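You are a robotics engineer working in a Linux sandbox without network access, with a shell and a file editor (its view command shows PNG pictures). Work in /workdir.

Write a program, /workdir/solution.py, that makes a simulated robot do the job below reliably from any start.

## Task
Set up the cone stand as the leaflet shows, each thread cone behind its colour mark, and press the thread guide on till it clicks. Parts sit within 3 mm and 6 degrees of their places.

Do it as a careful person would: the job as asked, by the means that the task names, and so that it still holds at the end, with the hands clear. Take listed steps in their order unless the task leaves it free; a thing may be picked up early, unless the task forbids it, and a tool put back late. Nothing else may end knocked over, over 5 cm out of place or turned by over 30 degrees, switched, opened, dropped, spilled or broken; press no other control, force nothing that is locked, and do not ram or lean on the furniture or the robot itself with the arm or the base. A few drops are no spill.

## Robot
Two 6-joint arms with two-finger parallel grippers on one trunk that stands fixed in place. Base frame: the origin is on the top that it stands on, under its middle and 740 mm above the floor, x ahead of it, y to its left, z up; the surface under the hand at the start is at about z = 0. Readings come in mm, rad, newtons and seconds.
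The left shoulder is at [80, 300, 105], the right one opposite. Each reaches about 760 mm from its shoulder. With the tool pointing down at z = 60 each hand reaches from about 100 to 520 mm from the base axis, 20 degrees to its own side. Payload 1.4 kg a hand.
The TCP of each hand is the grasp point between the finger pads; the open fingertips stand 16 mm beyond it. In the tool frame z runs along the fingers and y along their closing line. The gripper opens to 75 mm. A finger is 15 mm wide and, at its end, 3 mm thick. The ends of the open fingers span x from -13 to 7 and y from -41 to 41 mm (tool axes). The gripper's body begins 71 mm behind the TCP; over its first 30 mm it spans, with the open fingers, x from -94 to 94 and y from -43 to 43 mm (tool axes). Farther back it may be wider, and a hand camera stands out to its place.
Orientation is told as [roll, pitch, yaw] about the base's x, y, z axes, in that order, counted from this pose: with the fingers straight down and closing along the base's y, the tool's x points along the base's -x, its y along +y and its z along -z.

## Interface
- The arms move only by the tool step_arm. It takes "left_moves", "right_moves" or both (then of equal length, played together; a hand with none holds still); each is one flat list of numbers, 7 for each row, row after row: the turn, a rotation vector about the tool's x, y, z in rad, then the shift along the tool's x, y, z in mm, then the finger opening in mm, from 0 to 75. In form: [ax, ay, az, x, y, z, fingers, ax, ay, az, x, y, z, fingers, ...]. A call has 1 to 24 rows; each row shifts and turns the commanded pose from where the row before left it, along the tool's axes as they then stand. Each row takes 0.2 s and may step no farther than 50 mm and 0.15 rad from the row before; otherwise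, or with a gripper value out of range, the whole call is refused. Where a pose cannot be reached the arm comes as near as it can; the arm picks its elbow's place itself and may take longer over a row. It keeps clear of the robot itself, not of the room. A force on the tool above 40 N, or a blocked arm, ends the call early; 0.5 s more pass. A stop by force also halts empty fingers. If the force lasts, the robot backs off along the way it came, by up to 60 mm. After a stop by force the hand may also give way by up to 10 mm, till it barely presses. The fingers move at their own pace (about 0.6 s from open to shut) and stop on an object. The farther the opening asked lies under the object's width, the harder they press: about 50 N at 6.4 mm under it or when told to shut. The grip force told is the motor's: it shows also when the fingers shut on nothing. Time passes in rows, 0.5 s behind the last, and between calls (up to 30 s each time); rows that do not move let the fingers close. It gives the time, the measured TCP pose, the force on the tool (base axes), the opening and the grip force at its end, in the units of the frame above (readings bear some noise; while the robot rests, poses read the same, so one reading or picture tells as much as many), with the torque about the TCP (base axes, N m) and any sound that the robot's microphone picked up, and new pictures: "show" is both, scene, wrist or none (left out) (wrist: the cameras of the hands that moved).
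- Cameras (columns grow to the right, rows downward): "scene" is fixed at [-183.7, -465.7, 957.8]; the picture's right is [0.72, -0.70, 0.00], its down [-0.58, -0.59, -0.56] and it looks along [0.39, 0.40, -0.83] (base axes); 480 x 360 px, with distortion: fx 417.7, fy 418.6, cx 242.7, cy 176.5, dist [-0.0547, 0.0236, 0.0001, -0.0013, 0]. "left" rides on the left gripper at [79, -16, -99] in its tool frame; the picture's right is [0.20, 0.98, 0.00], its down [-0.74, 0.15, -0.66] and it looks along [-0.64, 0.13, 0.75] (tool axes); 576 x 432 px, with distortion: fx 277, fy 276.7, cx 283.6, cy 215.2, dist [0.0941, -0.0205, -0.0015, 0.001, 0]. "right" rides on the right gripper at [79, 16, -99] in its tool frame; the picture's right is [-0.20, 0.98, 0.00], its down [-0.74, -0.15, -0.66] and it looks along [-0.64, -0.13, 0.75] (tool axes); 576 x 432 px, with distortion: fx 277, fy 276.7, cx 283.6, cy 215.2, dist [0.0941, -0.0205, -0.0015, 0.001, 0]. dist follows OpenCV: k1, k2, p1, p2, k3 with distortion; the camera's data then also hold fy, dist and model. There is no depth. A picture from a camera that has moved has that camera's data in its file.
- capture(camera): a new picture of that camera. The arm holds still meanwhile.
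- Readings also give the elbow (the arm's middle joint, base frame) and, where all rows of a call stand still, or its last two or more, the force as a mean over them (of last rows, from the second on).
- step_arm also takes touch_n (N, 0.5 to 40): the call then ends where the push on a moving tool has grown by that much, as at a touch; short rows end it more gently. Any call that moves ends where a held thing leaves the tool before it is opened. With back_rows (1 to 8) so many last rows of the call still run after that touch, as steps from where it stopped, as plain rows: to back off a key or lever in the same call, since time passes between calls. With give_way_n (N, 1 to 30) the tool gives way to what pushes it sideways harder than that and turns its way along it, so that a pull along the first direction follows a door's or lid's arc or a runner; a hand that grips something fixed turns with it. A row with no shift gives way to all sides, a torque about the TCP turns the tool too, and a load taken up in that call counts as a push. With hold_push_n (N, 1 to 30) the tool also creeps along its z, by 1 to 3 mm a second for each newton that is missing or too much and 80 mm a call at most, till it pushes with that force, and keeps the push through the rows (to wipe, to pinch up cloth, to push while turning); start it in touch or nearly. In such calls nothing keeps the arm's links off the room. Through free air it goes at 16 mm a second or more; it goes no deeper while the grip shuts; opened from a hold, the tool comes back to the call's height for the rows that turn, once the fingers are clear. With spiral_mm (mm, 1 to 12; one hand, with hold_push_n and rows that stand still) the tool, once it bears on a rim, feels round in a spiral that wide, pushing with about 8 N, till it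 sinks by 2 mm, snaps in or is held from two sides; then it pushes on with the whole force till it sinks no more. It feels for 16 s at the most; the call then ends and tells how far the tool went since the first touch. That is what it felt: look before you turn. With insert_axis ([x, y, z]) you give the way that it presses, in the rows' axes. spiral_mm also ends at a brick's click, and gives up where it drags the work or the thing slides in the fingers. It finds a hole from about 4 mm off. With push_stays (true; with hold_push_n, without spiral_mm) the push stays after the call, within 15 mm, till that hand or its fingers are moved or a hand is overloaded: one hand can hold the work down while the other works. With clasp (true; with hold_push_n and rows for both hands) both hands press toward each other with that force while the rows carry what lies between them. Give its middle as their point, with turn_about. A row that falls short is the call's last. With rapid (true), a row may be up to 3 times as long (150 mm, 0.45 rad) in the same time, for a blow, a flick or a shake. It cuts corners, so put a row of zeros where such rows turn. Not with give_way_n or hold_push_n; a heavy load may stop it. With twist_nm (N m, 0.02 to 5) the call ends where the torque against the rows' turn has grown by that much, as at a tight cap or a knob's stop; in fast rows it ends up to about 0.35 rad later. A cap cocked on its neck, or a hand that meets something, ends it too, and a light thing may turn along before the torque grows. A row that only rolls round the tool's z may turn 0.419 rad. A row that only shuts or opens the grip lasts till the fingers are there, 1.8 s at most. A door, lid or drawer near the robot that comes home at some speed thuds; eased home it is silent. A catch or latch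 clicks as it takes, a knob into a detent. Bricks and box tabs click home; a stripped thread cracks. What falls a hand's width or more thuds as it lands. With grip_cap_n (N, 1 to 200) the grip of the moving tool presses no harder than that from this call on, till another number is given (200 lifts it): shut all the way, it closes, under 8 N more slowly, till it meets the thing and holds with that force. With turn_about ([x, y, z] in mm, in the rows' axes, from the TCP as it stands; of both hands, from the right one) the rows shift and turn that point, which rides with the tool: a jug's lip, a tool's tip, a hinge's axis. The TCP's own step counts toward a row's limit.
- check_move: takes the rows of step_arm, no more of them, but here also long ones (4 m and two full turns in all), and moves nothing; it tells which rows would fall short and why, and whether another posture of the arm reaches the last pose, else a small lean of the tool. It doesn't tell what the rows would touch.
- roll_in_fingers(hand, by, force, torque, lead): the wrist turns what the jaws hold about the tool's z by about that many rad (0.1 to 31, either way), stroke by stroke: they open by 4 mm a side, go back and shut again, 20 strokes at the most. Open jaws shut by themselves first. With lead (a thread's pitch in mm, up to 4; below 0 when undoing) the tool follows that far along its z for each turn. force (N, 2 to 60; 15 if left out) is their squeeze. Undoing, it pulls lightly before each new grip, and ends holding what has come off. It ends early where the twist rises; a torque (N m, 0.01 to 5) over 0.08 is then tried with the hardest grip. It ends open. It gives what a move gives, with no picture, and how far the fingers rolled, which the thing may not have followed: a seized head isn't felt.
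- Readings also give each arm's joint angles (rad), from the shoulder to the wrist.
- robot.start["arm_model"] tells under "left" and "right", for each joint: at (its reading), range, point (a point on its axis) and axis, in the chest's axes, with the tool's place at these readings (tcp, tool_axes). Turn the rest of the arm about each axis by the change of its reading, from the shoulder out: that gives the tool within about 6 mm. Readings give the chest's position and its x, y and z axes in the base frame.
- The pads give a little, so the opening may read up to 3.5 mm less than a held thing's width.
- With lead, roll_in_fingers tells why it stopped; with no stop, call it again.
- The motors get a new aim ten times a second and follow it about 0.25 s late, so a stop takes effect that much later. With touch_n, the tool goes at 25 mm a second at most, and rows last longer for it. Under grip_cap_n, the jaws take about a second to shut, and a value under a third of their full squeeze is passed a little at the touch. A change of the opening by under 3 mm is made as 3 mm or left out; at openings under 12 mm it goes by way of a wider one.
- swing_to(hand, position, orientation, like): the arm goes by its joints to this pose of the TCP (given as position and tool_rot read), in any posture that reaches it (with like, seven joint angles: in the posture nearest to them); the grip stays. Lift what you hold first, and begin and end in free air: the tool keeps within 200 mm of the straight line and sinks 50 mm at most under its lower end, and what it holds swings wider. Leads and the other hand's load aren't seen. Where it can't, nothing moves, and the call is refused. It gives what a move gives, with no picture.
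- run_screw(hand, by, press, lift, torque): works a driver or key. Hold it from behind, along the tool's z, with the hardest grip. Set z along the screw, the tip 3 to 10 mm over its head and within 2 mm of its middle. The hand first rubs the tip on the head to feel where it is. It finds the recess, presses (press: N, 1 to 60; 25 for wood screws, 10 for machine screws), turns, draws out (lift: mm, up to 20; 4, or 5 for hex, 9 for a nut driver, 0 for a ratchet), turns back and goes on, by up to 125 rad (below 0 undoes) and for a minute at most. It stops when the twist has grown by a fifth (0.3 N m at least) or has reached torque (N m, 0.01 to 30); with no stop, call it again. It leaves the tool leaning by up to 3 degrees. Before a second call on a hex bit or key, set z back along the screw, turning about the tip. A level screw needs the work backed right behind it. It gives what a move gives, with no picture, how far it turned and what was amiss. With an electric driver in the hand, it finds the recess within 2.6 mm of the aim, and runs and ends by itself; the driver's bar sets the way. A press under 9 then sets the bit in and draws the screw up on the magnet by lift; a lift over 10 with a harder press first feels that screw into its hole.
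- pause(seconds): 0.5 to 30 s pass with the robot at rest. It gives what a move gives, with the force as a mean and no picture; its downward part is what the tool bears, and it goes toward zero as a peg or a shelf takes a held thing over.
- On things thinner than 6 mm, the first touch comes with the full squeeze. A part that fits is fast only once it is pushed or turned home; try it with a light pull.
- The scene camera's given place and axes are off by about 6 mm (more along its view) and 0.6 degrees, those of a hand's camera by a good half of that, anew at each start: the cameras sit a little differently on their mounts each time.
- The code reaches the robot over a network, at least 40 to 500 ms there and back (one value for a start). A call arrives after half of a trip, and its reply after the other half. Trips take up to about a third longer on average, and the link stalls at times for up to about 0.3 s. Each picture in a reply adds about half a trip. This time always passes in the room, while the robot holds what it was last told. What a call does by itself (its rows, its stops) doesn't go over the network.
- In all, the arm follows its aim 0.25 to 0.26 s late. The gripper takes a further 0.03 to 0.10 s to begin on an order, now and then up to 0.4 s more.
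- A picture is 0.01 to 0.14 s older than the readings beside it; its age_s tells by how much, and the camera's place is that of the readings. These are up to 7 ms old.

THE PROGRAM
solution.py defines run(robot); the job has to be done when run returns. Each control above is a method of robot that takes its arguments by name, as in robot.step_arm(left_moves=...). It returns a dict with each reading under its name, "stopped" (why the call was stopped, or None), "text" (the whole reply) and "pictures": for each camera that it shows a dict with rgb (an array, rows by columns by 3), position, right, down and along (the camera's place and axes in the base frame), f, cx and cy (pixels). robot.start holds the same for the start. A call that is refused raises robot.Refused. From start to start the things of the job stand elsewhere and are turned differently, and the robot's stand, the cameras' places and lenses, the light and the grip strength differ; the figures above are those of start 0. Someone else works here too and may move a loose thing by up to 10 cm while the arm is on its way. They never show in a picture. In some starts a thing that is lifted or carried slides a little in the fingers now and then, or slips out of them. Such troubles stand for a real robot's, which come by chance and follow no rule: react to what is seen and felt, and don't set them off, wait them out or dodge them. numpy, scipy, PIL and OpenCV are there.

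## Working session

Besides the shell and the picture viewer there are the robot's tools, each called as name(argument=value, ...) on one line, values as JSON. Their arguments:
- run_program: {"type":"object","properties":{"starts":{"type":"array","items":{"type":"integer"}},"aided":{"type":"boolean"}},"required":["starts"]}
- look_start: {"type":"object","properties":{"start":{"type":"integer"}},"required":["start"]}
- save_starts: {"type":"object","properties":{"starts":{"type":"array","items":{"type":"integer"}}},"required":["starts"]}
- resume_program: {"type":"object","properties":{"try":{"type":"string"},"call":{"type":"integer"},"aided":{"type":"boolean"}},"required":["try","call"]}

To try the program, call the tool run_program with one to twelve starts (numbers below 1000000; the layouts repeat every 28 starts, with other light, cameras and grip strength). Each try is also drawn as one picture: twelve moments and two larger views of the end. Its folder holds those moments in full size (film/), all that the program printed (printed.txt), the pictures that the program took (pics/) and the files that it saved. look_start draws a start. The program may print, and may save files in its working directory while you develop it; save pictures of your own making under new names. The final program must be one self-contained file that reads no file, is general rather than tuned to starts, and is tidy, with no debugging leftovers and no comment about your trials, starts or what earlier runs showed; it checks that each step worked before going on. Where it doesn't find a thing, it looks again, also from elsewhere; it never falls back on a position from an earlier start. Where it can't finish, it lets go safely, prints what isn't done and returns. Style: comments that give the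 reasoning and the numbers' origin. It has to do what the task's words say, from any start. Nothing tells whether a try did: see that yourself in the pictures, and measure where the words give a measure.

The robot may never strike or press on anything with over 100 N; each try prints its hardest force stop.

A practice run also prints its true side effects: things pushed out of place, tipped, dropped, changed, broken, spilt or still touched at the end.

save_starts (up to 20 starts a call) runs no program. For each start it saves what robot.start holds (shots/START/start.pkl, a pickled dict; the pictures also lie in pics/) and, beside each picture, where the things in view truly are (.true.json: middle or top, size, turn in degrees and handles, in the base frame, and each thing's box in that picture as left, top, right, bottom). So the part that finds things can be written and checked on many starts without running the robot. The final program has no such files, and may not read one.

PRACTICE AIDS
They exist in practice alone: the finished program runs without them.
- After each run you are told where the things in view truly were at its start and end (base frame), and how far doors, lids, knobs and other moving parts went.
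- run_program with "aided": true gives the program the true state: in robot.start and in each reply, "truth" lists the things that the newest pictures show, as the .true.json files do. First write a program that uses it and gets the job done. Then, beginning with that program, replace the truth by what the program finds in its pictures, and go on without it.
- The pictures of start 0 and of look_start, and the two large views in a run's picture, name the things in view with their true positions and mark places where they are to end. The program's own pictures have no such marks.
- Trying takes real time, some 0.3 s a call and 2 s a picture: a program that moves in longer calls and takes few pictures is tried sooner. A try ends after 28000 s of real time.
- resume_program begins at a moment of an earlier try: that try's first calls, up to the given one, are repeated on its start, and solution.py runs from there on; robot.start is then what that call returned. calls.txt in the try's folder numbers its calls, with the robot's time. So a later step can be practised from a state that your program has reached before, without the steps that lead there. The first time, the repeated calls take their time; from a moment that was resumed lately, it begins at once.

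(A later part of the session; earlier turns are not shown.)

```bash
cd /workdir && cp -r src bak/src7 && wc -l src/*.py && ls runs | tail -15 && cat devcfg.json | head -c 1500
```

```text
   167 src/a_geometry.py
   297 src/b_arm.py
   296 src/c_vision.py
   233 src/d_things.py
   272 src/e_plans.py
   380 src/f_seeing.py
   335 src/g_job.py
  1980 total
025_start135
025_start136
025_start138
025_start139
026_start140
026_start142
026_start143
026_start144
026_start145
026_start146
026_start147
026_start149
026_start150
026_start151
026_start153
{"draw": 1, "most": 14, "secs": 3300, "drill": {"id": 1798391011, "plans": [{"drop": ["holder", "cone", "mast", "guide"]}, {"drop": ["holder", "cone", "mast", "guide"]}, {"drop": ["holder", "cone", "mast", "guide"]}, {"drop": ["holder", "cone", "mast", "guide"]}, {"drop": ["holder", "cone", "mast", "guide"]}, {"drop": ["pad", "holder", "guide"]}, {"drop": ["pad", "holder", "guide"]}, {"drop": ["holder", "cone", "guide"], "spindles": [0, 2]}, {"drop": ["holder", "cone", "guide"], "spindles": [0, 2]}, {"drop": ["mast"]}, {"code": "GUIDE.grips=[g for g in GUIDE.grips if g.cost==2.5]\npw=job.post_watcher\njob.post_watcher=lambda arm,seat,*a:False if seat.kind.name.split()[-1] in ('cone',) else pw(arm,seat,*a)\nfor k in CONES.values(): k.grips=[g for g in k.grips if abs(np.arctan2(-g.tool[2,0],-g.tool[2,2])/DEG-48)<1 or g.cost]\nHOLDER.grips=[g for g in ", "spindles": [0, 1, 2, 3]}, {"code": "pw=job.post_watcher\njob.post_watcher=lambda arm,seat,*a:False if seat.kind.name.split()[-1] in ('cone', 'holder', 'guide') else pw(arm,seat,*a)\nfor k in CONES.values(): k.grips=[g for g in k.grips if abs(np.arctan2(-g.tool[2,0],-g.tool[2,2])/DEG-48)<1 or g.cost]\nHOLDER.grips=[g for g in HOLDER.grips if np.arctan2(-g.tool[2,0],-g.tool[2,2])/DEG>39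]\n", "spindles": [1, 2]}]}}
```

```bash
cd /workdir && cat src/g_job.py
```

```text
# ---------------------------------------------------------------- the job

class Seat(namedtuple("Seat", "kind stand offset")):
    """Where a kind of part belongs on the base."""

    @property
    def place(self):
        return self.stand.place @ self.offset

    def miss(self, thing):
        """How far a part is above this seat, beside it, and turned from it."""
        step = step_between(self.place, self.kind.nearest(thing.place, self.place))
        return step[5], norm(step[3:5]), norm(step[:3])

    def over(self, arm, height):
        """The tool pose that holds the arm's load this high over the seat."""
        return self.kind.nearest(self.place @ pose(height * UP), arm.tool @ inverse(arm.grip.tool)) @ arm.grip.tool

    def take(self, thing):
        thing.place = self.kind.nearest(self.place, thing.place) if self.kind.round else self.place
        thing.seat = inverse(self.stand.place) @ thing.place


class Job:
    def __init__(self, robot):
        self.arms = [Arm(robot, side) for side in ("left", "right")]
        self.scene = Scene(self.arms)
        self.eyes = Eyes(robot, self.scene)
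        self.colours = None                   # of the marks
        self.part, self.seat = None, None     # what is being worked on
        for arm in self.arms:
            self.eyes.measure_mount(arm, robot.start["pictures"][arm.side])

    @property
    def carrier(self):
        return next((arm for arm in self.arms if arm.load), None)

    @property
    def clicked(self):
        return any(sound in arm.heard for arm in self.arms for sound in ("click", "snap"))

    def prepare(self):
        for arm in self.arms:      # straight up from between whatever is near, then back toward the shoulder
            arm.slide(shifted(aimed(yaw_of(arm.tool @ DOWNWARD), 15 * DEG), where(arm.tool) * (1, 1, 0) + 175 * UP))
            arm.slide(arm.drawn_in(arm.q[0], 170), 25)
        views = self.eyes.survey()
        self.colours = self.eyes.read_marks(views)
        self.scene.stand.kind = base(self.colours)
        self.eyes.search([], views[3:])

    def open_seats(self):
        """The empty seats of the first of the leaflet's steps that is not done."""
        on_pad, on_mast = PLATE_TOP + 8, PLATE_TOP + MAST_LENGTH - GUIDE.depth
        steps = [[(PAD, u, PLATE_TOP) for u in SPINDLES], [(HOLDER, u, on_pad) for u in SPINDLES],
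                 [(CONES[colour], u, on_pad) for colour, u in zip(self.colours, SPINDLES)],
                 [(MAST, 0, PLATE_TOP)], [(GUIDE, 0, on_mast)]]
        self.scene.update()
        for step in steps:
            empty = [Seat(kind, self.scene.stand, pose((u, 0, z))) for kind, u, z in step
                     if not any(t.seat is not None and abs(t.seat[0, 3] - u) < 1 for t in self.scene.of(kind))]
            if empty:
                return empty
        return []

    def choose(self, things):
        """One of these parts and a seat for it, with the first leg of its route; None if no part has one.

        Far seats come first, so that no hand has to reach over mounted parts; near parts, for the same reason.
        """
        pairs, best = [(thing, seat) for seat in self.open_seats() for thing in things if thing.kind is seat.kind], None
        stock = sum(where(thing.place) / len(pairs) for thing, _ in pairs)
        for thing, seat in sorted(pairs, key=lambda pair: (-norm(where(pair[1].place) - stock), where(pair[0].place)[0])):
            leg = self.scene.route(thing, seat.place)
            if leg and (best is None or leg.cost < best[2].cost):
                best = thing, seat, leg
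            if best and best[2].cost < 2 * RELAY_COST:
                break
        return best

    def advance(self):
        """Picks up a part unless one is held, and brings it to its seat or to a place on the way there."""
        scene = self.scene
        if not self.carrier:
            self.part, free = None, [t for t in scene.things if isinstance(t.kind, Part) and t.seat is None]
            plate = Obstacles([apply(scene.stand.place, block(344, 96, 0, 100))])
            in_the_way = [t for t in free if plate.gap([s[None] for s in t.solids()])[0] < 0]
            self.part, self.seat, leg = self.choose(in_the_way) or self.choose(free) or (None, None, None)
            if not leg:
                raise Trouble(f"no {self.open_seats()[0].kind.name} is to be seen that can be brought to its place")
            scene.setbacks.append(leg.take)      # till it has turned out otherwise
            self.pick(leg.arm, self.part, leg.grip, leg.take)
            scene.setbacks.pop()
        leg = scene.route(self.part, self.seat.place) or scene.route(self.part)
        if not leg:
            raise Trouble(f"no room to put the {self.part.kind.name} down")
        scene.setbacks.append(leg.give)
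        if leg.last:
            self.put_on(leg.arm, self.seat, leg.give)
        else:
            self.set_down(leg.arm, leg.give)
            self.look([leg.arm], self.part)
        scene.setbacks.pop()

    def go(self, arm, tool):
        self.eyes.park(self.scene.other(arm))
        if not self.eyes.travel(arm, arm.angles_for(tool)):
            raise Trouble(f"no clear way for the {arm.side} hand")

    def look(self, arms, thing, with_stand=False):
        return self.eyes.measure([self.eyes.picture(arm) for arm in arms], thing, with_stand)

    def lift_off(self, arm):
        """Raises a load till it is clear of any spindle, peg or socket."""
        self.scene.update()
        thing, rise = arm.load, LIFT + 5 - np.vstack(arm.load.solids())[:, 2].min()
        for above, beside, _ in (seat.miss(thing) for seat in self.open_seats() if seat.kind is thing.kind):
            rise = max(rise, thing.kind.depth + HOVER - above) if beside < 25 else rise
        if rise > 5:
            arm.slide(shifted(arm.tool, rise * UP), 5)

    def pick(self, arm, thing, grip, tool):
        kind = thing.kind
        arm.fingers(grip.width + kind.play)
        self.go(arm, tool @ pose(-BACK_OFF * UP))
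        for _ in range(3):       # seen from here, the part's pose bears the same error as the hand's
            self.look([arm], thing)
            thing.place = kind.nearest(thing.place, tool @ inverse(grip.tool))
            tool = thing.place @ grip.tool
            if norm(where(tool @ pose(-BACK_OFF * UP)) - where(arm.tool)) < 7:
                break
            arm.slide(tool @ pose(-BACK_OFF * UP))
        if arm.approach(tool, tool[:3, 2], 1.5) > 4:
            raise Trouble(f"the fingers met something before the {kind.name}")
        for _ in range(2):       # felt springs back late, so the grip is slack for the first second
            arm.fingers(kind.shut, grip_cap_n=kind.squeeze)
        if not (kind.shut or grip.width) - 6 < arm.width < grip.width + 3:
            raise Trouble(f"the fingers did not shut on the {kind.name}")
        # The fingers centre the part and set it square between them; what they missed by otherwise stays.
        taken = nudged(grip.tool, step_between(tool, arm.tool) * (0, 1, 0, 1, 0, 1))
        arm.load, arm.grip = thing, Grip(0 * UP, taken, 0 * UP, grip.width)
        self.lift_off(arm)
        if kind is not MAST:      # its own hand's camera sees too little of the mast
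            self.look([arm], thing)
        if norm(where(arm.grip.tool) - where(taken)) > 13:      # it would not stay in the fingers for long
            arm.sink(np.vstack(thing.solids())[:, 2].min() + 5)
            self.release(arm)
            raise Trouble(f"the {kind.name} slid in the fingers")

    def post_watcher(self, arm, seat, seen=()):
        """Brings the other hand's camera to see the seat from the side, out of the carrying hand's way.

        Where the cones hide the socket, a view of the mast above them still tells where its foot is.
        """
        watcher, kind = self.scene.other(arm), seat.kind
        tip, seated = apply(seat.place, (kind.depth + HOVER / 2) * UP), seat.over(arm, 0)
        way = arm.angles_for(np.array([seat.over(arm, kind.depth / 2), seated, seated @ pose(-BACK_OFF * UP)]))
        wishes = dict(seen=seen, also=[solid for body in arm.bodies(way, loaded=False) for solid in body], steep=0.45,
                      across=unit((tip - where((watcher if seen else arm).camera)) * (1, 1, 0)))
        aims = ((0, 200), (70, 200), (70, 300)) if kind is MAST else ((0, 150), (0, 260))
        return any(self.eyes.go_to_see(watcher, tip + higher * UP, distance, **wishes) for higher, distance in aims)

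    def enter(self, arm, seat, cameras, thorough):
        """Lines the load up over its seat and lowers it by a part of the way; tells whether it went on."""
        thing, depth = arm.load, seat.kind.depth
        for _ in range(3):
            self.look(cameras, thing, True)
            miss = step_between(arm.tool, seat.over(arm, depth + HOVER))
            if norm(miss[3:]) < 8 and norm(miss[:3]) < 2.5 * DEG:
                break
            if norm(miss[3:]) > 30 or norm(miss[:3]) > 12 * DEG:       # more than the room kept round the hand allows for
                raise Trouble(f"the {thing.kind.name} is far off its line")
            arm.slide(seat.over(arm, depth + HOVER), 4)
        arm.approach(seat.over(arm, depth + 13), -UP, 0.8)      # the joints' slack is then taken up as it will stay
        views = [self.eyes.picture(camera) for camera in cameras]
        if thorough and len(cameras) > 1 and self.post_watcher(arm, seat, [cameras[1].q]):
            views.append(self.eyes.picture(cameras[1]))
        self.eyes.measure(views, thing, True)
        arm.approach(seat.over(arm, depth + 3), -UP, 0.6)
        arm.sink((where(arm.tool) - where(seat.over(arm, depth - 14)))[2])
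        above, beside, turned = seat.miss(self.look(cameras, thing, True))
        return above < depth - 6 and beside < 4.5 and turned < 10 * DEG

    def put_on(self, arm, seat, tool):
        scene, thing, kind = self.scene, arm.load, seat.kind
        hover = shifted(tool, (kind.depth + HOVER) * UP)
        self.go(arm, hover)
        cameras = [arm, scene.other(arm)] if self.post_watcher(arm, seat) else [arm]
        # A flat hand's camera looks past the stand. With no other to watch, it takes the stand's measure beforehand.
        if len(cameras) == 1 and flatness(tool) > 1 and self.eyes.go_to_see(arm, apply(seat.place, kind.depth * UP), 200):
            self.look(cameras, thing, True)
            self.go(arm, hover)
        for each in self.arms:      # only a click from now on counts
            each.heard = ""
        for attempt in range(3):      # the mast's foot is out of its own hand's sight, so that takes a third view
            if self.enter(arm, seat, cameras, attempt or kind is MAST):
                break
            self.lift_off(arm)
        else:
            raise Trouble(f"the {kind.name} does not go on")
        arm.sink(seat.miss(thing)[0] + 3)
        scene.update()
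        if seat.miss(thing)[0] > 7:
            raise Trouble(f"the {kind.name} sticks on its way down")
        seat.take(thing)
        self.release(arm)
        if kind is HOLDER:
            if not self.eyes.fills([self.eyes.picture(arm)], thing):
                raise Trouble("the cone holder is not on its pad")
            return
        found = self.look(cameras, thing, True)
        if np.any(np.abs(seat.miss(found)) > (5, 5, 6 * DEG)):      # the task's limits, and 2 mm for the pictures' error
            thing.seat, thing.place = None, found.place
            raise Trouble(f"the {kind.name} does not sit right")

    def set_down(self, arm, tool):
        self.go(arm, shifted(tool, LIFT * UP))
        if not arm.approach(shifted(tool, 10 * UP), -UP, 3.0):
            arm.sink((where(arm.tool) - where(tool))[2] + 8)
        self.release(arm)

    def release(self, arm):
        self.scene.update()
        opening = arm.grip.width + arm.load.kind.play
        arm.load = None
        arm.fingers(opening)
        arm.slide(arm.tool @ pose(-BACK_OFF * UP), 8)

    def press_guide(self):
        """Held by its rod, the guide would cant under a firm push. So the shut fingers press on the hub itself."""
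        self.part = guide = self.scene.of(GUIDE)[0]
        top = apply(guide.place, HUB_TOP * UP)
        arm, tool = self.scene.pressing(top) or (None, None)
        if not arm:
            raise Trouble("no hand can press on the thread guide")
        self.scene.setbacks.append(tool)
        arm.fingers(40)
        self.go(arm, shifted(tool, BACK_OFF * UP))
        tool = shifted(tool, apply(self.look([arm], guide).place, HUB_TOP * UP) - top)
        arm.fingers(0)
        arm.approach(shifted(tool, 4 * UP), -UP)
        arm.sink(16, 7)
        arm.press(lambda: self.clicked)
        arm.slide(shifted(arm.tool, BACK_OFF * UP))
        if not self.clicked:
            raise Trouble("the thread guide did not click")

    def get_clear(self, arm):
        """Takes a hand out of whatever it was in the middle of. It keeps a part that it still holds."""
        scene, thing = self.scene, arm.load
        arm.fingers(arm.opening)
        if thing and arm.holding:
            return self.lift_off(arm)
        if thing:
            scene.update()
            above, beside, _ = self.seat.miss(thing)
            if beside < 8 and above < thing.kind.depth + 2 * HOVER:      # it may have dropped into place
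                self.seat.take(thing)
            else:
                scene.things.remove(thing)
        arm.load, obstacles = None, scene.obstacles(arm)
        if arm.opening < WIDE_OPEN and (thing or arm.holding):
            arm.fingers(max(arm.width, arm.grip.width if thing else 0) + 12)
        if obstacles.gap(arm.bodies(arm.q[None]))[0] < 15 or thing:
            ways = [between(arm.tool, shifted(arm.tool, BACK_OFF * way), 4) for way in (-arm.tool[:3, 2], UP)]
            ways = [way for way in ways if np.isfinite(arm.strain(way[-1], 0))]
            if ways:
                arm.slide(max(ways, key=lambda way: obstacles.gap(arm.bodies(arm.angles_for(way))).sum())[-1], 8)

    def put_aside(self, arm):
        leg = self.scene.route(arm.load)
        if not leg:
            raise Trouble(f"no room to put the {arm.load.kind.name} down")
        self.set_down(arm, leg.give)

    def regain(self):
        """After a setback: frees the hands, and finds out where everything is now."""
        scene, part = self.scene, self.part
        for arm in self.arms:
            self.get_clear(arm)
        if self.carrier and part.kind is not MAST:
            try:
                self.look([self.carrier], part)
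            except Trouble:       # it has turned in the fingers
                self.put_aside(self.carrier)
        if self.carrier and scene.stand_found:
            return
        spots = [where(t.place) * (1, 1, 0) for t in (scene.stand, None if self.carrier else part) if t]
        self.eyes.search(spots, doubted=[part])
        for seat in self.open_seats():
            for thing in scene.of(seat.kind):
                if thing.seat is None and thing in scene.loose() and np.all(np.abs(seat.miss(thing)) < (7, 7, 10 * DEG)):
                    seat.take(thing)

    def work(self):
        """Goes on with the job from wherever it stands."""
        if self.colours is None:
            self.prepare()
        else:
            self.regain()
        while self.open_seats():
            self.advance()
        if not self.clicked:
            self.press_guide()

    def leave(self):
        """Puts down what is held and takes the hands away."""
        for arm in self.arms:
            self.get_clear(arm)
            if arm.load:
                self.put_aside(arm)
        for arm in self.arms:
            self.eyes.park(arm)
            arm.fingers(WIDE_OPEN)

    def report(self):
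        if self.colours is None:
            return "Not done: nothing is set up, as the stand and its parts were not found."
        if self.open_seats():
            names = ", ".join(seat.kind.name for seat in self.open_seats())
            return f"Not done: still to go on are {names}, and the parts of any later steps."
        return "Done." if self.clicked else "Not done: the thread guide is on the mast, but it has not clicked."


def run(robot):
    job = Job(robot)
    for task, tries in ((job.work, 20), (job.leave, 3)):
        for _ in range(tries):
            try:
                task()
                break
            except (Trouble, robot.Refused) as trouble:
                print("Setback:", trouble)
    print(job.report())
```

```bash
cd /workdir && cat src/d_things.py src/e_plans.py
```

```text
# ---------------------------------------------------------------- the things (origin: middle of the underside)

DARK = (-1, -1, -1)
SIDE_TILTS = (-120, -105, -90, -75, -60, -45, -30, 60, 75, 90, 105, 120)      # of grips for a part that has fallen over


class Kind:
    """What all things of one kind share.

    `solids` are kept clear of; the first `flat` of them are supports that lie on the table and hide nothing.
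    `cores` have the kind's `look` and `holes` don't; they serve to find it, in steps of `pitch` mm.
    `outlines` serve to measure it. `stances` are the ways in which it may rest, at about one of the `levels`.
    `turns` map it onto itself. `lookalikes` don't, but give it much the same outline; each comes with the share of
    its outline by which it must fit better, to make up for being less likely.
    """

    def __init__(self, name, look, solids, outlines, cores=None, holes=(), flat=0, stances=(HERE,), levels=(0,),
                 turns=1, lookalikes=(), pitch=4.0):
        self.name, self.look, self.solids, self.outlines, self.levels = name, look, solids, outlines, levels
        self.cores, self.holes, self.flat, self.pitch = solids[:1] if cores is None else cores, holes, flat, pitch
        self.stances, self.turns, self.round = np.array(stances), about(UP, circle(turns)), turns > 4
        self.lookalikes = lookalikes
        self.faces = [np.unique(ConvexHull(s).equations.round(3), axis=0) for s in solids[flat:]]
        corners = np.vstack(self.cores)
        self.middle = (corners.min(0) + corners.max(0)) / 2
        self.radius = norm(np.vstack(solids) - self.middle).max()

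    def screens(self, view, place, others):
        """What may hide this thing's outlines: its own solids (shrunk by 1 mm) and others near the line of sight."""
        result = [(faces + (0, 0, 0, 1.0), place, False) for faces in self.faces]
        sight = apply(place, self.middle) - where(view.camera)
        for kind, other in others:
            to = apply(other, kind.middle) - where(view.camera)
            if norm(unit(to) - unit(sight)) < 1.2 * (kind.radius / norm(to) + self.radius / norm(sight)):
                result += [(faces - (0, 0, 0, 1.5), other, kind.look == self.look == "dark") for faces in kind.faces]
        return result

    def headed(self, stance):
        """A stance in all the headings that look different: 15 degrees apart, or 5 if a core is long."""
        poses = about(UP, circle(24 if np.ptp(np.vstack(self.cores), axis=0).max() < 120 else 72)) @ stance
        alike = [k for k, p in enumerate(poses) if k and norm(step_between(p, stance @ self.turns)[:, :3]).min() < 0.01]
        return poses[:min(alike, default=None)]

    def nearest(self, place, other):
        """Of the poses that look like `place`, the one that is turned least from `other`."""
        if self.round:
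            return place @ about(UP, yaw_of(inverse(place) @ other))
        alike = place @ self.turns
        return alike[norm(step_between(alike, other)[:, :3]).argmin()]


class Grip:
    """A way to hold a part: the tool's pose in the part's axes, and the part's width between the fingers."""

    def __init__(self, spot, tool, touch, width, cost=0.0):
        self.tool = pose(spot) @ tool @ pose(np.negative(touch))     # `touch`, in tool axes, meets the part's `spot`
        self.width, self.cost = width, cost


class Part(Kind):
    """A kind of thing that the robot handles.

    `depth`: how far it slides onto its seat. `squeeze`: the grip force. `play`: how much wider the fingers open.
    `shut` is the opening asked for in a grip, and `held` the part's shape then. `steep`: how much a flat hand harms.
    """

    def __init__(self, *args, grips, depth, squeeze, play, steep=1.0, levels=(5,), **options):
        super().__init__(*args, levels=levels, **options)
        self.depth, self.squeeze, self.play, self.steep, self.shut, self.held = depth, squeeze, play, steep, 0, self
        tools = np.array([g.tool for g in grips])
        gaps = Obstacles(self.solids).gap([apply(tools, s) for s in palm_solids(1) + palm_solids(-1)])
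        self.grips = [g for g, gap in zip(grips, gaps) if gap > 3]


def lying(angle, height, length):
    """The stance of a round part on its side."""
    return about(Y, angle * DEG, (0, 0, height)) @ pose((0, 0, -length / 2))


def slanted(height, touch, width, tilts, yaw=0.0, cost=0.0):
    return [Grip(height * UP, aimed(yaw, t * DEG), touch, width, cost) for t in tilts]


def pad():
    """The fingertips' lowest corner stays 2 mm over the pad's underside, and 2.5 mm to the side of its middle.

    Felt gives way in the grip and turns oval; 10 mm of that make some 4 N, which is ample for a few grams.
    """
    grips = [Grip((-2.5, 0, 2), aimed(0, t * DEG), FINGERTIP, 59) for t in (5, 12, 18, 24, 30, 36)]
    solid, rim = lathe((29.5, 0), (29.5, 8), count=24), lathe((29.5, 0.7), (29.5, 7.3))
    part = Part("felt pad", "dark", [solid], [Outline(rim, DARK, greyer=1.5)], turns=24, levels=(15, 4), grips=grips,
                depth=72, squeeze=12, play=10)
    part.shut = 49
    oval = (1, part.shut / 59, 1)
    part.held = Kind(part.name, "dark", [solid * oval], turns=24,
                     outlines=[Outline(rim * oval, DARK, greyer=1.5), Outline(lathe((3.5, 8)) * oval, DARK, 2, facing=UP)])
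    return part


def holder():
    """Its eight fins make a ragged outline, which therefore counts less than its round foot and bore."""
    whole = lathe((18, 0), (18, 2.5), (14.2, 36), (12, 42))
    outlines = [Outline(whole, DARK, keep=lambda p, eye: p[:, 2] < 4, greyer=2),
                Outline(whole, DARK, 0.5, keep=lambda p, eye: p[:, 2] >= 4, greyer=2),
                Outline(lathe((3.27, 42.7)), DARK, facing=UP), Outline(lathe((3.27, 0)), DARK, facing=-UP)]
    # The last ones keep the camera and palm just off the table both where it lies and where it stands, either end up.
    grips = slanted(22, (1, 0, 9), 32, (0, 10, 18, 25, 32, 40, 48, *SIDE_TILTS))
    grips += slanted(30, (1, 0, 10), 31, (55,), cost=0.5) + slanted(20, (1, 0, 9), 32, (-135,))
    return Part("cone holder", "dark", [lathe((18, 0), (14.5, 36), (12.3, 42), count=16)], outlines, turns=24,
                stances=(HERE, lying(95, 16, 42)), lookalikes=[(about(X, np.pi, 42 * UP), 0.1)],
                grips=grips, depth=64, squeeze=30, play=16)


THREADS = {"yellow": (0.5, 0.5, -1), "green": (-1, 1, 0), "red": (1, -1, 0), "blue": (-1, 0, 1)}    # their tones


def cone(colour):
    thread = ((27, 7.5), (20.8, 89.2), (19.6, 95))
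    outlines = [Outline(lathe(*thread), THREADS[colour], keep=lambda p, eye: p[:, 2] < 92),
                Outline(lathe((9.8, 106)), DARK, facing=UP),
                Outline(lathe((14.15, 95), (12.1, 106)), (0, 0, 1), keep=lambda p, eye: p[:, 2] > 96)]
    solids = [lathe((27, 0), *thread, count=16), lathe((14.15, 95), (12.1, 106), count=12)]
    grips = slanted(74, (1, 0, 8), 44, (-45, -30, 0, 10, 18, 25, 32, 40, 48)) + slanted(66, (1, 0, 9), 45, (14, 20), cost=0.5)
    grips += slanted(55, (1, 0, 8), 47, (45, *SIDE_TILTS), cost=0.5)
    return Part(colour + " thread cone", colour, solids, outlines, cores=[lathe(*thread, count=16)], turns=24,
                stances=(HERE, lying(94.3, 23.5, 106)), pitch=5.5, grips=grips, depth=64, squeeze=25, play=14)


MAST_LENGTH = 196.0


def mast():
    """Its faces mirror much the same colour, so only its silhouette shows. Both ends are chamfered."""
    bar = block(14, 8, 0, MAST_LENGTH)
    outline = Outline(np.vstack([block(14, 8, 2, MAST_LENGTH - 2), block(12, 6, 0, MAST_LENGTH)]), EITHER)
    grips = [g for height, cost in ((183, 0), (165, 0.02), (135, 0.1)) for yaw, width in ((0, 8), (np.pi / 2, 14))
             for g in slanted(height, (0, 0, 6), width, (10, 20, 30, 40, 50, 60, 75, 90), yaw, cost)]
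    # Where it lies flat, the fingertips' lowest corner comes within 1 mm of the table.
    grips += [Grip((0, 3, height), aimed(np.pi / 2, t * DEG), (7 if t > 90 else -5.1, 0, 16), 14, 0.6)
              for height in (182, 160, 130, 98) for t in (53, 60, 68, 78, 90, 105, 120, 132)]
    part = Part("mast", "metal", [bar], [outline], turns=2, pitch=3.0, grips=grips, depth=28, squeeze=40, play=18, steep=0.2,
                stances=[about(X, np.pi / 2, (0, MAST_LENGTH / 2, 4))], levels=(4,))
    part.turns = np.concatenate([part.turns, about(X, np.pi, MAST_LENGTH * UP) @ part.turns])    # both ends are alike
    return part


HUB_TOP = 26.5


def guide():
    """It is held by its rod, beside the hub: so the hand may lean any way, as it must to reach the mast's top."""
    hub, height = block(23.5, 19.45, 0, HUB_TOP), 21.6
    rods = [along_x(lathe((2, a), (2, b), count=8)) + height * UP for a, b in ((-140, -70), (-70, -12), (12, 70), (70, 140))]
    eyelets = [block(12, 3, 9, 20) + u * X for u in SPINDLES]
    rod = along_x(lathe((2.2, -140), (2.2, 140), count=12)) + height * UP
    outlines = [Outline(hub, DARK, greyer=1.5), Outline(rod, EITHER, keep=lambda p, eye: np.abs(p[:, 0]) > 16, greyer=3)]
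    grips = [Grip((25, 0, height), about(X, lean * DEG) @ aimed(0, tilt * DEG), (1, 0, 10), 4,
                  max(0, abs(lean) - 45) / 30 + tilt / 100)
             for lean in (-90, -75, -60, -48, -36, -24, -12, 0, 12, 24, 36, 48, 60, 75, 90) for tilt in (0, 16, 30)]
    # For a mast that is too near one arm and too far from the other: a grip between the eyelets, pointing at the hub.
    grips += [Grip((-95, 0, height), about(X, lean * DEG) @ aimed(0, 50 * DEG), (1, 0, 10), 4, 2.5) for lean in range(-60, 61, 20)]
    rolls = about(X, circle(4), HUB_TOP / 2 * UP) @ pose(-HUB_TOP / 2 * UP)      # only the rod's place tells them apart
    return Part("thread guide", "dark", [hub] + rods + eyelets, outlines, turns=2, pitch=3.0, grips=grips, depth=18,
                squeeze=50, play=12, steep=0, stances=(HERE, shifted(rolls[1], -3.5 * UP), rolls[2]),
                lookalikes=[(roll, 0.02) for roll in rolls[1:]])


SPINDLES = (-132, -54, 54, 132)       # along the base's x; the colour marks lie on their -y side
PLATE_TOP, SOCKET_TOP, SPINDLE_TOP = 12.0, 39.6, 84.0


def marks():
    return [block(31.8, 10.85, PLATE_TOP) + (u, -38.4, 0) for u in SPINDLES]


def base(colours=None):
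    """Each mark shows best in the channel that its colour lacks; until the colours are read, all channels count."""
    plate, socket = rounded(343.4, 95.6, 16.4, 2.6, 11.3), block(23.55, 19.5, PLATE_TOP, SOCKET_TOP)
    spindles = [lathe((3, PLATE_TOP), (3, 81), (1.3, SPINDLE_TOP), count=12) + u * X for u in SPINDLES]
    lacks = {"yellow": (0, 0, -1), "green": (-1, 0, 0), "red": (0, -1, 0), "blue": (-1, 0, 0)}
    outlines = [Outline(plate, (-0.4, 0, 1), 0.7, keep=lambda p, eye: p[:, 2] > 10.5),
                Outline(rounded(343.7, 95.25, 16.4, 3.1, 11.6), (-0.7, 0, 1), 0.2, keep=lambda p, eye: p[:, 2] < 5),
                Outline(socket, DARK), Outline(block(14.2, 8.2, SOCKET_TOP), DARK, facing=UP)]
    outlines += [Outline(m, lacks[colours[k]] if colours else DARK) for k, m in enumerate(marks())]
    outlines += [Outline(s, EITHER, 0.3) for s in spindles]
    return Kind("base", "pale", [block(344, 96, 0, PLATE_TOP), socket] + spindles, outlines, [plate],
                [socket] + marks(), flat=1, pitch=6.0)


BOARD_TOP = 8.0


def board(name, width, depth, pegs, turns):
    """A wooden tray. The edges of its top are the ones to see: on the far side as outline, on the near side as ridge."""
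    slab = block(width, depth, 0, BOARD_TOP)
    outlines = [Outline(block(width, depth, BOARD_TOP + 0.3), (0, 1, 0))]
    return Kind(name, "timber", [slab] + pegs, outlines, flat=1, turns=turns, pitch=7.0)


# The pad tray has a 3 x 3 grid of places, 76 mm apart: four pads on pedestals, four bare pegs, the mast's socket.
PAD_PLACES = np.array([(-76, -76, 15), (0, -76, 15), (76, -76, 15), (-76, 0, 15)], float)
BARE_PEGS = np.array([(0, 0, 0), (76, 0, 0), (-76, 76, 0), (0, 76, 0)], float)
MAST_PLACE = np.array([76, 76, BOARD_TOP])


def tray():
    pegs = [lathe((2.7, BOARD_TOP), (2.7, 25), count=8) + (x, y, 0) for x, y, _ in (*PAD_PLACES, *BARE_PEGS)]
    return board("pad tray", 224, 224, pegs + [block(24, 20, 0, 26) + MAST_PLACE], 1)


def full_tray():
    """The tray with its pads on: their pattern is easy to find, and it tells which way round the tray lies."""
    pads = [PAD.outlines[0].points + p for p in PAD_PLACES]
    solids = TRAY.solids[:1] + [PAD.solids[0] + p for p in PAD_PLACES] + [MAST.solids[0] + MAST_PLACE]
    return Kind("pad tray", "dark", solids, TRAY.outlines + [Outline(p, DARK, greyer=1.5) for p in pads], pads, flat=1, pitch=8.0)


def leaflet():
    """An A3 sheet that leans back by 27 degrees; the origin is the middle of its lower edge."""
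    sheet = np.array([(x, y, z) for x, z in ((0, 0), (134, 265)) for y in (-210, 210)], float)
    lower = np.minimum(sheet, (50.6, 999, 100))
    return Kind("leaflet", "pale", [np.vstack([sheet, sheet[:2] + 193 * X])],
                [Outline(sheet, (-0.5, 0, 1), keep=lambda p, eye: p[:, 2] < 60)], [lower], pitch=12.0)


PAD, HOLDER, MAST, GUIDE = pad(), holder(), mast(), guide()
CONES = {colour: cone(colour) for colour in THREADS}
TRAY = tray()
FULL_TRAY, LEAFLET = full_tray(), leaflet()
CONE_TRAY = board("cone tray", 190, 190, [], 4)
REST = board("guide rest", 90, 56, [block(14, 8, BOARD_TOP, 27)], 2)


# ---------------------------------------------------------------- planning

BACK_OFF = 55.0      # the open hand comes and goes along its fingers by this much
LIFT = 35.0          # takes any part off its peg or out of its socket (26 mm at most)
HOVER = 24.0         # a part waits this far over the tip of its seat to be measured
SUNK = 2.5           # flat supports count as this much lower, since fingertips must come close to them
ROOMY = 20.0         # the gap wanted on the way between places


class Scene:
    """The arms and all things known, with the questions of where a hand may go."""

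    def __init__(self, arms):
        self.arms, self.things = arms, []
        self.stand = None         # the base, once it is found
        self.stand_found = True   # whether it was in its place when last looked for
        self.floor = 0.0          # the level up to which things may reach that are not known, or have been moved
        self.walls = []
        self.setbacks = []        # tool poses at which something went wrong; others are preferred
        self.random = np.random.default_rng(0)

    def of(self, kind):
        return [t for t in self.things if t.kind is kind]

    def update(self):
        """Mounted parts go with the base, and held ones with their hand."""
        for thing in self.things:
            if thing.seat is not None:
                thing.place = self.stand.place @ thing.seat
        for arm in self.arms:
            if arm.load:
                arm.load.place = arm.tool @ inverse(arm.grip.tool)

    def loose(self):
        return [t for t in self.things if all(t is not arm.load for arm in self.arms)]

    def assembly(self):
        """The base and those mounted parts whose outlines help to locate it."""
        return [self.stand] + [t for t in self.things if t.seat is not None and t.kind.look != "dark"]

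    def other(self, arm):
        return self.arms[arm is self.arms[0]]

    def fixtures(self, without=()):
        """The things, the arms' feet, and the pole of the scene camera between them."""
        solids = [lathe((50, 0), (50, 700), count=8) - 20 * X]
        solids += [lathe((55, 0), (55, 140), count=8) + arm.chain.foot for arm in self.arms]
        for thing in self.loose():
            if thing not in without:
                solids += [s - SUNK * UP * (k < thing.kind.flat) for k, s in enumerate(thing.solids())]
        return solids

    def obstacles(self, arm=None, without=(), also=()):
        """What a hand must keep clear of. Given an arm, the other arm is among it, as it stands and as in `also`.

        The robot's own guard wants a wider berth between its arms than their shapes do.
        """
        limbs = [b[0] for b in self.other(arm).bodies(self.other(arm).q[None])] if arm else []
        return Obstacles(self.fixtures(without) + self.walls + [block(3000, 3000, -100, -SUNK)], [*limbs, *also])

    def gaps(self, arm, q, obstacles):
        """For each posture, the gap to the obstacles and the height over what may stand unknown on the table."""
        bodies = arm.bodies(q)
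        gap = np.minimum(obstacles.gap(bodies), arm.load_gap(q) if arm.load else FAR)
        return np.stack([gap, np.concatenate(bodies, 1)[..., 2].min(1) - self.floor], -1)

    def way(self, arm, goal):
        """Joint angles from where the arm is to `goal`, clear of everything; None if no such way is found.

        Tried are the straight way in joint space and ways bent at two points: first by raising the whole arm about
        its shoulder, then at random round the best so far.
        """
        start, obstacles = arm.q, self.obstacles(arm)
        length = norm((goal - start) * JOINT_REACH)
        t = np.linspace(0, 1, int(length / 22) + 10)
        t = 0.5 * t + 0.5 * t * t * (3 - 2 * t)         # gentler at both ends
        bends = np.array([np.interp(t, (0, 0.22, 0.78, 1), hat) for hat in ((0, 1, 0, 0), (0, 0, 1, 0))]).T
        ends, ramp = self.gaps(arm, np.array([start, goal]), obstacles), 0.3 * length * t[:, None]
        if ends[1, 0] < -3:
            return None
        wanted = np.minimum(ROOMY, np.minimum(ends[0] + ramp, ends[1] + ramp[::-1])).ravel()
        rooms = np.minimum(0.02, arm.room(np.array([start, goal])).min() - 1e-6)
        raises = np.zeros((16, 2, 6))
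        raises[..., 1] = -grid((0.0, 0.1, 0.22, 0.4), (0.0, 0.1, 0.22, 0.4))
        best, best_cost, best_short = None, np.inf, np.inf
        for attempt in range(9):
            if attempt < 2:
                trials = raises[1:] if attempt else raises[:1]
            else:
                trials = best + self.random.normal(size=(24, 2, 6)) * (0.15, 0.15, 0.2, 0.2, 0.15, 0.15) * (0.6 + attempt % 2)
            paths = start + np.outer(t, goal - start) + bends @ trials
            short = np.maximum(0, wanted - self.gaps(arm, paths.reshape(-1, 6), obstacles).reshape(len(paths), -1))
            cost = (short ** 2).sum(1) + 0.2 * norm(np.diff(paths, axis=1) * JOINT_REACH).sum(1)
            cost = cost + 1e6 * (arm.room(paths).min(1) < rooms)
            if cost.min() < best_cost:
                k = cost.argmin()
                best, best_cost, path = trials[k], cost[k], paths[k]
                best_short = (short[k] / np.maximum(wanted, 6)).max() if best_cost < 1e6 else np.inf
            if best_short < (0.15 if attempt < 3 else 0.4):
                break
        return path[1:] if best_short < 0.6 else None

    def viewpoints(self, arm, point, distance, seen=(), through=(), also=(), across=None, steep=0.65):
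        """Joint angles from which the arm's camera has a free view of a point, best first.

        The point is put into the near half of the picture, which the fingers leave free. The things in `through`
        don't count as blocking the view, and the solids in `also` are kept clear of. Preferred are postures unlike
        those in `seen`, lines of sight 60 degrees off the direction `across`, and those whose sine is at least `steep`.
        """
        heading = np.arctan2(*(point - arm.chain.foot)[1::-1])
        yaw, tilt, roll, down, aside = self.random.uniform((-110, -20, -30, 3, -25), (110, 75, 30, 22, 25), (12000, 5)).T * DEG
        stretch = self.random.uniform(-0.25, 0.85, len(yaw))       # from 0.8 to 2.3 times the distance wished for
        tools = aimed(heading + yaw, tilt) @ about(X, roll)
        sight = unit(np.c_[np.tan(aside), -np.tan(down), np.ones(len(yaw))]) * distance * np.exp(stretch)[:, None]
        tools = shifted(tools, point - where(tools @ arm.mount @ pose(sight)))
        eyes, q = where(tools @ arm.mount), arm.angles_for(tools)
        cost = arm.strain(tools) + 3 * stretch ** 2 + 5 * aside ** 2 + 6 * (down - 18 * DEG) ** 2 + 0.1 * norm(q - arm.q)
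        cost += 4 * np.maximum(0, steep - unit(eyes - point)[:, 2])
        for earlier in seen:
            cost += 2.5 * np.exp(-(norm(q - earlier) / 0.6) ** 2)
        if across is not None:
            cost += 4 * (np.abs(unit((eyes - point) * (1, 1, 0)) @ across) - 0.5) ** 2
        order = np.argsort(cost)[:np.isfinite(cost).sum()]
        other, obstacles = self.other(arm), self.obstacles(arm, also=also)
        limbs = [b[0] for b in other.bodies(other.q[None], loaded=False)]
        screens, barrier = Obstacles(self.fixtures(through) + limbs), Obstacles(limbs)
        for batch in np.array_split(order, max(1, len(order) // 100)):
            if len(batch):
                line = np.stack([eyes[batch], point + 35 * unit(eyes[batch] - point)], 1)
                free = (self.gaps(arm, q[batch], obstacles).min(1) > ROOMY) & (screens.gap([line]) > 0)
                # A way can be bent round the other hand, but not to its far side.
                yield from (goal for goal in q[batch[free]] if barrier.gap(arm.bodies(np.linspace(arm.q, goal, 20))).min() > -10)

    def spare_places(self, thing, stances):
        """Poses on the bare table, within reach of both hands or where the part is, with room for it all round."""
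        spots = np.vstack([grid(np.arange(110, 450, 30), np.arange(-330, 331, 30), (0,)), where(thing.place) * (1, 1, 0)])
        places = shifted(stances[None], spots[:, None]).reshape(-1, 4, 4)
        fixtures, solids = Obstacles(self.fixtures([thing])), [apply(places, s) for s in thing.kind.solids]
        gaps = np.minimum(fixtures.gap(solids[:1]), 2 * fixtures.gap(solids))       # a rod may reach over a tray
        return places[gaps > 14], (FAR - gaps[gaps > 14]) / FAR

    def misgivings(self, tools):
        """A cost for tool poses that are like those of earlier setbacks."""
        steps = [step_between(tool, tools) * (4, 4, 4, 0.02, 0.02, 0.02) for tool in self.setbacks]
        return sum(2 * np.exp(-norm(step) ** 2) for step in steps)

    def route(self, thing, seat=None):
        """The next leg of the best way for a part to the pose `seat`, or else to the table; None if there is none."""
        kind = thing.kind
        yaws = about(UP, circle(12))
        usual = kind.stances[:1] if kind.round else yaws[:6] @ kind.stances[0]
        choices = [[], usual, [*usual, *(y @ s for s in kind.stances[1:2] for y in yaws)]]
        if thing not in self.loose():       # if all else fails, it is put down as it hangs in the fingers
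            choices.append(yaws @ shifted(thing.place, -where(thing.place) * (1, 1, 0) - np.vstack(thing.solids())[:, 2].min() * UP))
        for stances in choices:
            spare, crowding = self.spare_places(thing, np.reshape(stances, (-1, 4, 4)))
            holds = Holds(self, thing, np.concatenate([[thing.place, thing.place if seat is None else seat], spare]))
            goals = np.r_[False, seat is not None, [seat is None] * len(spare)].astype(bool)
            leg = holds.first_leg(np.r_[0, 0, RELAY_COST + crowding], goals)
            if leg and (len(stances) or leg.cost < RELAY_COST):
                break
        return leg

    def pressing(self, point):
        """The arm and tool pose that give way least when pressing down on a point with shut fingers, or None."""
        ways = grid(circle(24), np.arange(0, 71, 5) * DEG)
        tools = pose(point) @ aimed(ways[:, 0], ways[:, 1]) @ pose(-FINGERTIP)
        raised, obstacles, options = shifted(tools, BACK_OFF * UP), self.obstacles(without=self.of(GUIDE) + self.of(MAST)), []
        for arm in self.arms:
            q = arm.angles_for(tools)
            pressed = q + (FIRM_PUSH + 2) * arm.yielding(q)
            cost = arm.strain(tools, 0.07) + arm.strain(raised) + self.misgivings(tools)
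            cost += norm(where(arm.tool_at(pressed)) - where(tools)) / 50
            fine = (arm.room(pressed) > 0) & (obstacles.gap(arm.bodies(q, 0)) > 15)
            options += [(c, arm, tool) for c, tool in zip(cost[fine], tools[fine]) if np.isfinite(c)]
        return min(options, key=lambda option: option[0])[1:] if options else None


Leg = namedtuple("Leg", "cost arm grip take give last")      # `take` and `give` are the tool's poses at its two ends
JOINT_REACH = np.array([400, 450, 350, 240, 170, 90])    # about how far the hand moves for a radian of each joint
RELAY_COST = 3.0                                         # as much as a grip with a very flat view


def flatness(tools):
    """A cost for the tool's tilt. Past some 30 degrees the camera's view gets flat, and a push downward makes the
    soft wrist swerve forward, which wedges a part on its spindle."""
    tilt = np.arctan2(-tools[..., 2, 0], -tools[..., 2, 2]) / DEG
    return (np.clip(tilt - 25, 0, 65) / 14) ** 2 + (np.maximum(0, 10 - tilt) / 25) ** 2


class Holds:
    """The costs of holding a part, by [place, arm, grip, turn]. Gaps to things are costly to check and added on demand.

    Place 0 is where the part is, place 1 its seat, the others are on the table.
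    """

    def __init__(self, scene, thing, places):
        kind, holders = thing.kind, [arm for arm in scene.arms if arm.load is thing]
        self.scene, self.kind, self.places = scene, kind, places
        self.grips = grips = [arm.grip for arm in holders] + kind.grips
        self.obstacles, self.checked = Obstacles(scene.fixtures([thing]) + scene.walls), set()
        self.tools = places[:, None, None] @ kind.turns @ np.array([g.tool for g in grips])[:, None]
        self.rises = np.where(np.arange(len(places)) == 1, kind.depth + HOVER, LIFT)
        self.cost = np.full((len(places), 2) + self.tools.shape[1:3], np.inf)
        # A grip never comes out quite as planned, so plans keep a reserve that the grip in hand may use up.
        self.reserve = np.arange(len(grips)) >= len(holders)
        hand = np.vstack(finger_solids(kind.grips[0].width) + palm_solids(1) + palm_solids(-1))
        lowest = np.stack([(tools[..., 2, :3] @ hand.T).min(-1) for tools in self.tools.swapaxes(0, 1)], 1)
        table = self.narrowness(lowest + self.tools[..., 2, 3] + SUNK, self.reserve[:, None])
        for a, arm in enumerate(scene.arms):
            p, g, t = np.nonzero(np.isfinite(table))
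            p, g, t = np.array([p, g, t])[:, np.isfinite(arm.strain(self.tools[p, g, t], 0))]
            tools, margins = self.tools[p, g, t], 0.015 + 0.015 * self.reserve[g]
            cost = arm.strain(tools, margins) + sum(arm.strain(stop, margins) / 2 for stop in self.stops(tools, self.rises[p]))
            awkward = np.array([grip.cost for grip in grips])[g] + kind.steep * flatness(tools)
            self.cost[p, a, g, t] = cost + table[p, g, t] + scene.misgivings(tools) + np.where(p == 1, 1.3, 0.3) * awkward
        for arm in holders:       # a part in the hand can start out only as it is held
            self.cost[0] = np.inf
            self.cost[0, scene.arms.index(arm), 0] = 0
            self.checked |= {(0, 0), (0, 1)}

    @staticmethod
    def stops(tools, rises):
        return tools @ pose(-BACK_OFF * UP), shifted(tools, np.multiply.outer(rises, UP))

    @staticmethod
    def narrowness(gap, reserve):
        """The cost of a gap. Shapes are drawn a few mm too large, and the last steps to a part are made by touch."""
        cost = 2 * np.maximum(0, 1 - gap / 12) ** 2 + 2 * RELAY_COST * reserve * (gap < 1)
        return np.where(gap > 2 * reserve - 6, cost, np.inf)

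    def check(self, p, a):
        """Adds the cost of narrow gaps at one place, for one arm; tells whether that was still to do."""
        if (p, a) in self.checked:
            return False
        self.checked.add((p, a))
        arm, cost = self.scene.arms[a], self.cost[p, a]
        for g, grip in enumerate(self.grips):
            near = np.isfinite(cost[g])
            if near.any():
                tools = self.tools[p, g, near]
                backed, raised = self.stops(tools, self.rises[p])
                swept = arm.angles_for(np.concatenate([tools, tools @ pose(-BACK_OFF / 2 * UP), backed, raised]))
                bodies = arm.bodies(swept, grip.width + self.kind.play, loaded=False)
                cost[g, near] += self.narrowness(self.obstacles.gap(bodies).reshape(4, -1).min(0), self.reserve[g])
        return True

    def first_leg(self, tolls, goals):
        """The first leg of the cheapest chain of up to four from place 0 to one of the goals, or None."""
        while True:
            cost = self.cost.min(3).reshape(len(self.places), -1)
            rest = np.where(goals, 0, np.inf)       # the cost from each place on
            links = []
            for _ in range(4):
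                arrive = cost + (rest + tolls)[:, None]
                arrive[0] = np.inf
                through = cost + arrive.min(0)
                links.append((through.argmin(1), arrive.argmin(0)))
                rest = np.where(goals, 0, through.min(1))
            if not np.isfinite(rest[0]):
                return None
            legs, p = [], 0
            for ways, ends in links[::-1]:
                if not goals[p]:
                    legs.append((p, *divmod(ways[p], len(self.grips)), ends[ways[p]]))
                    p = legs[-1][3]
            if not any([self.check(place, a) for p, a, _, end in legs for place in (p, end)]):
                _, a, g, end = legs[0]
                take, give = (self.tools[p, g, self.cost[p, a, g].argmin()] for p in (0, end))
                return Leg(rest[0], self.scene.arms[a], self.grips[g], take, give, end == 1)
```

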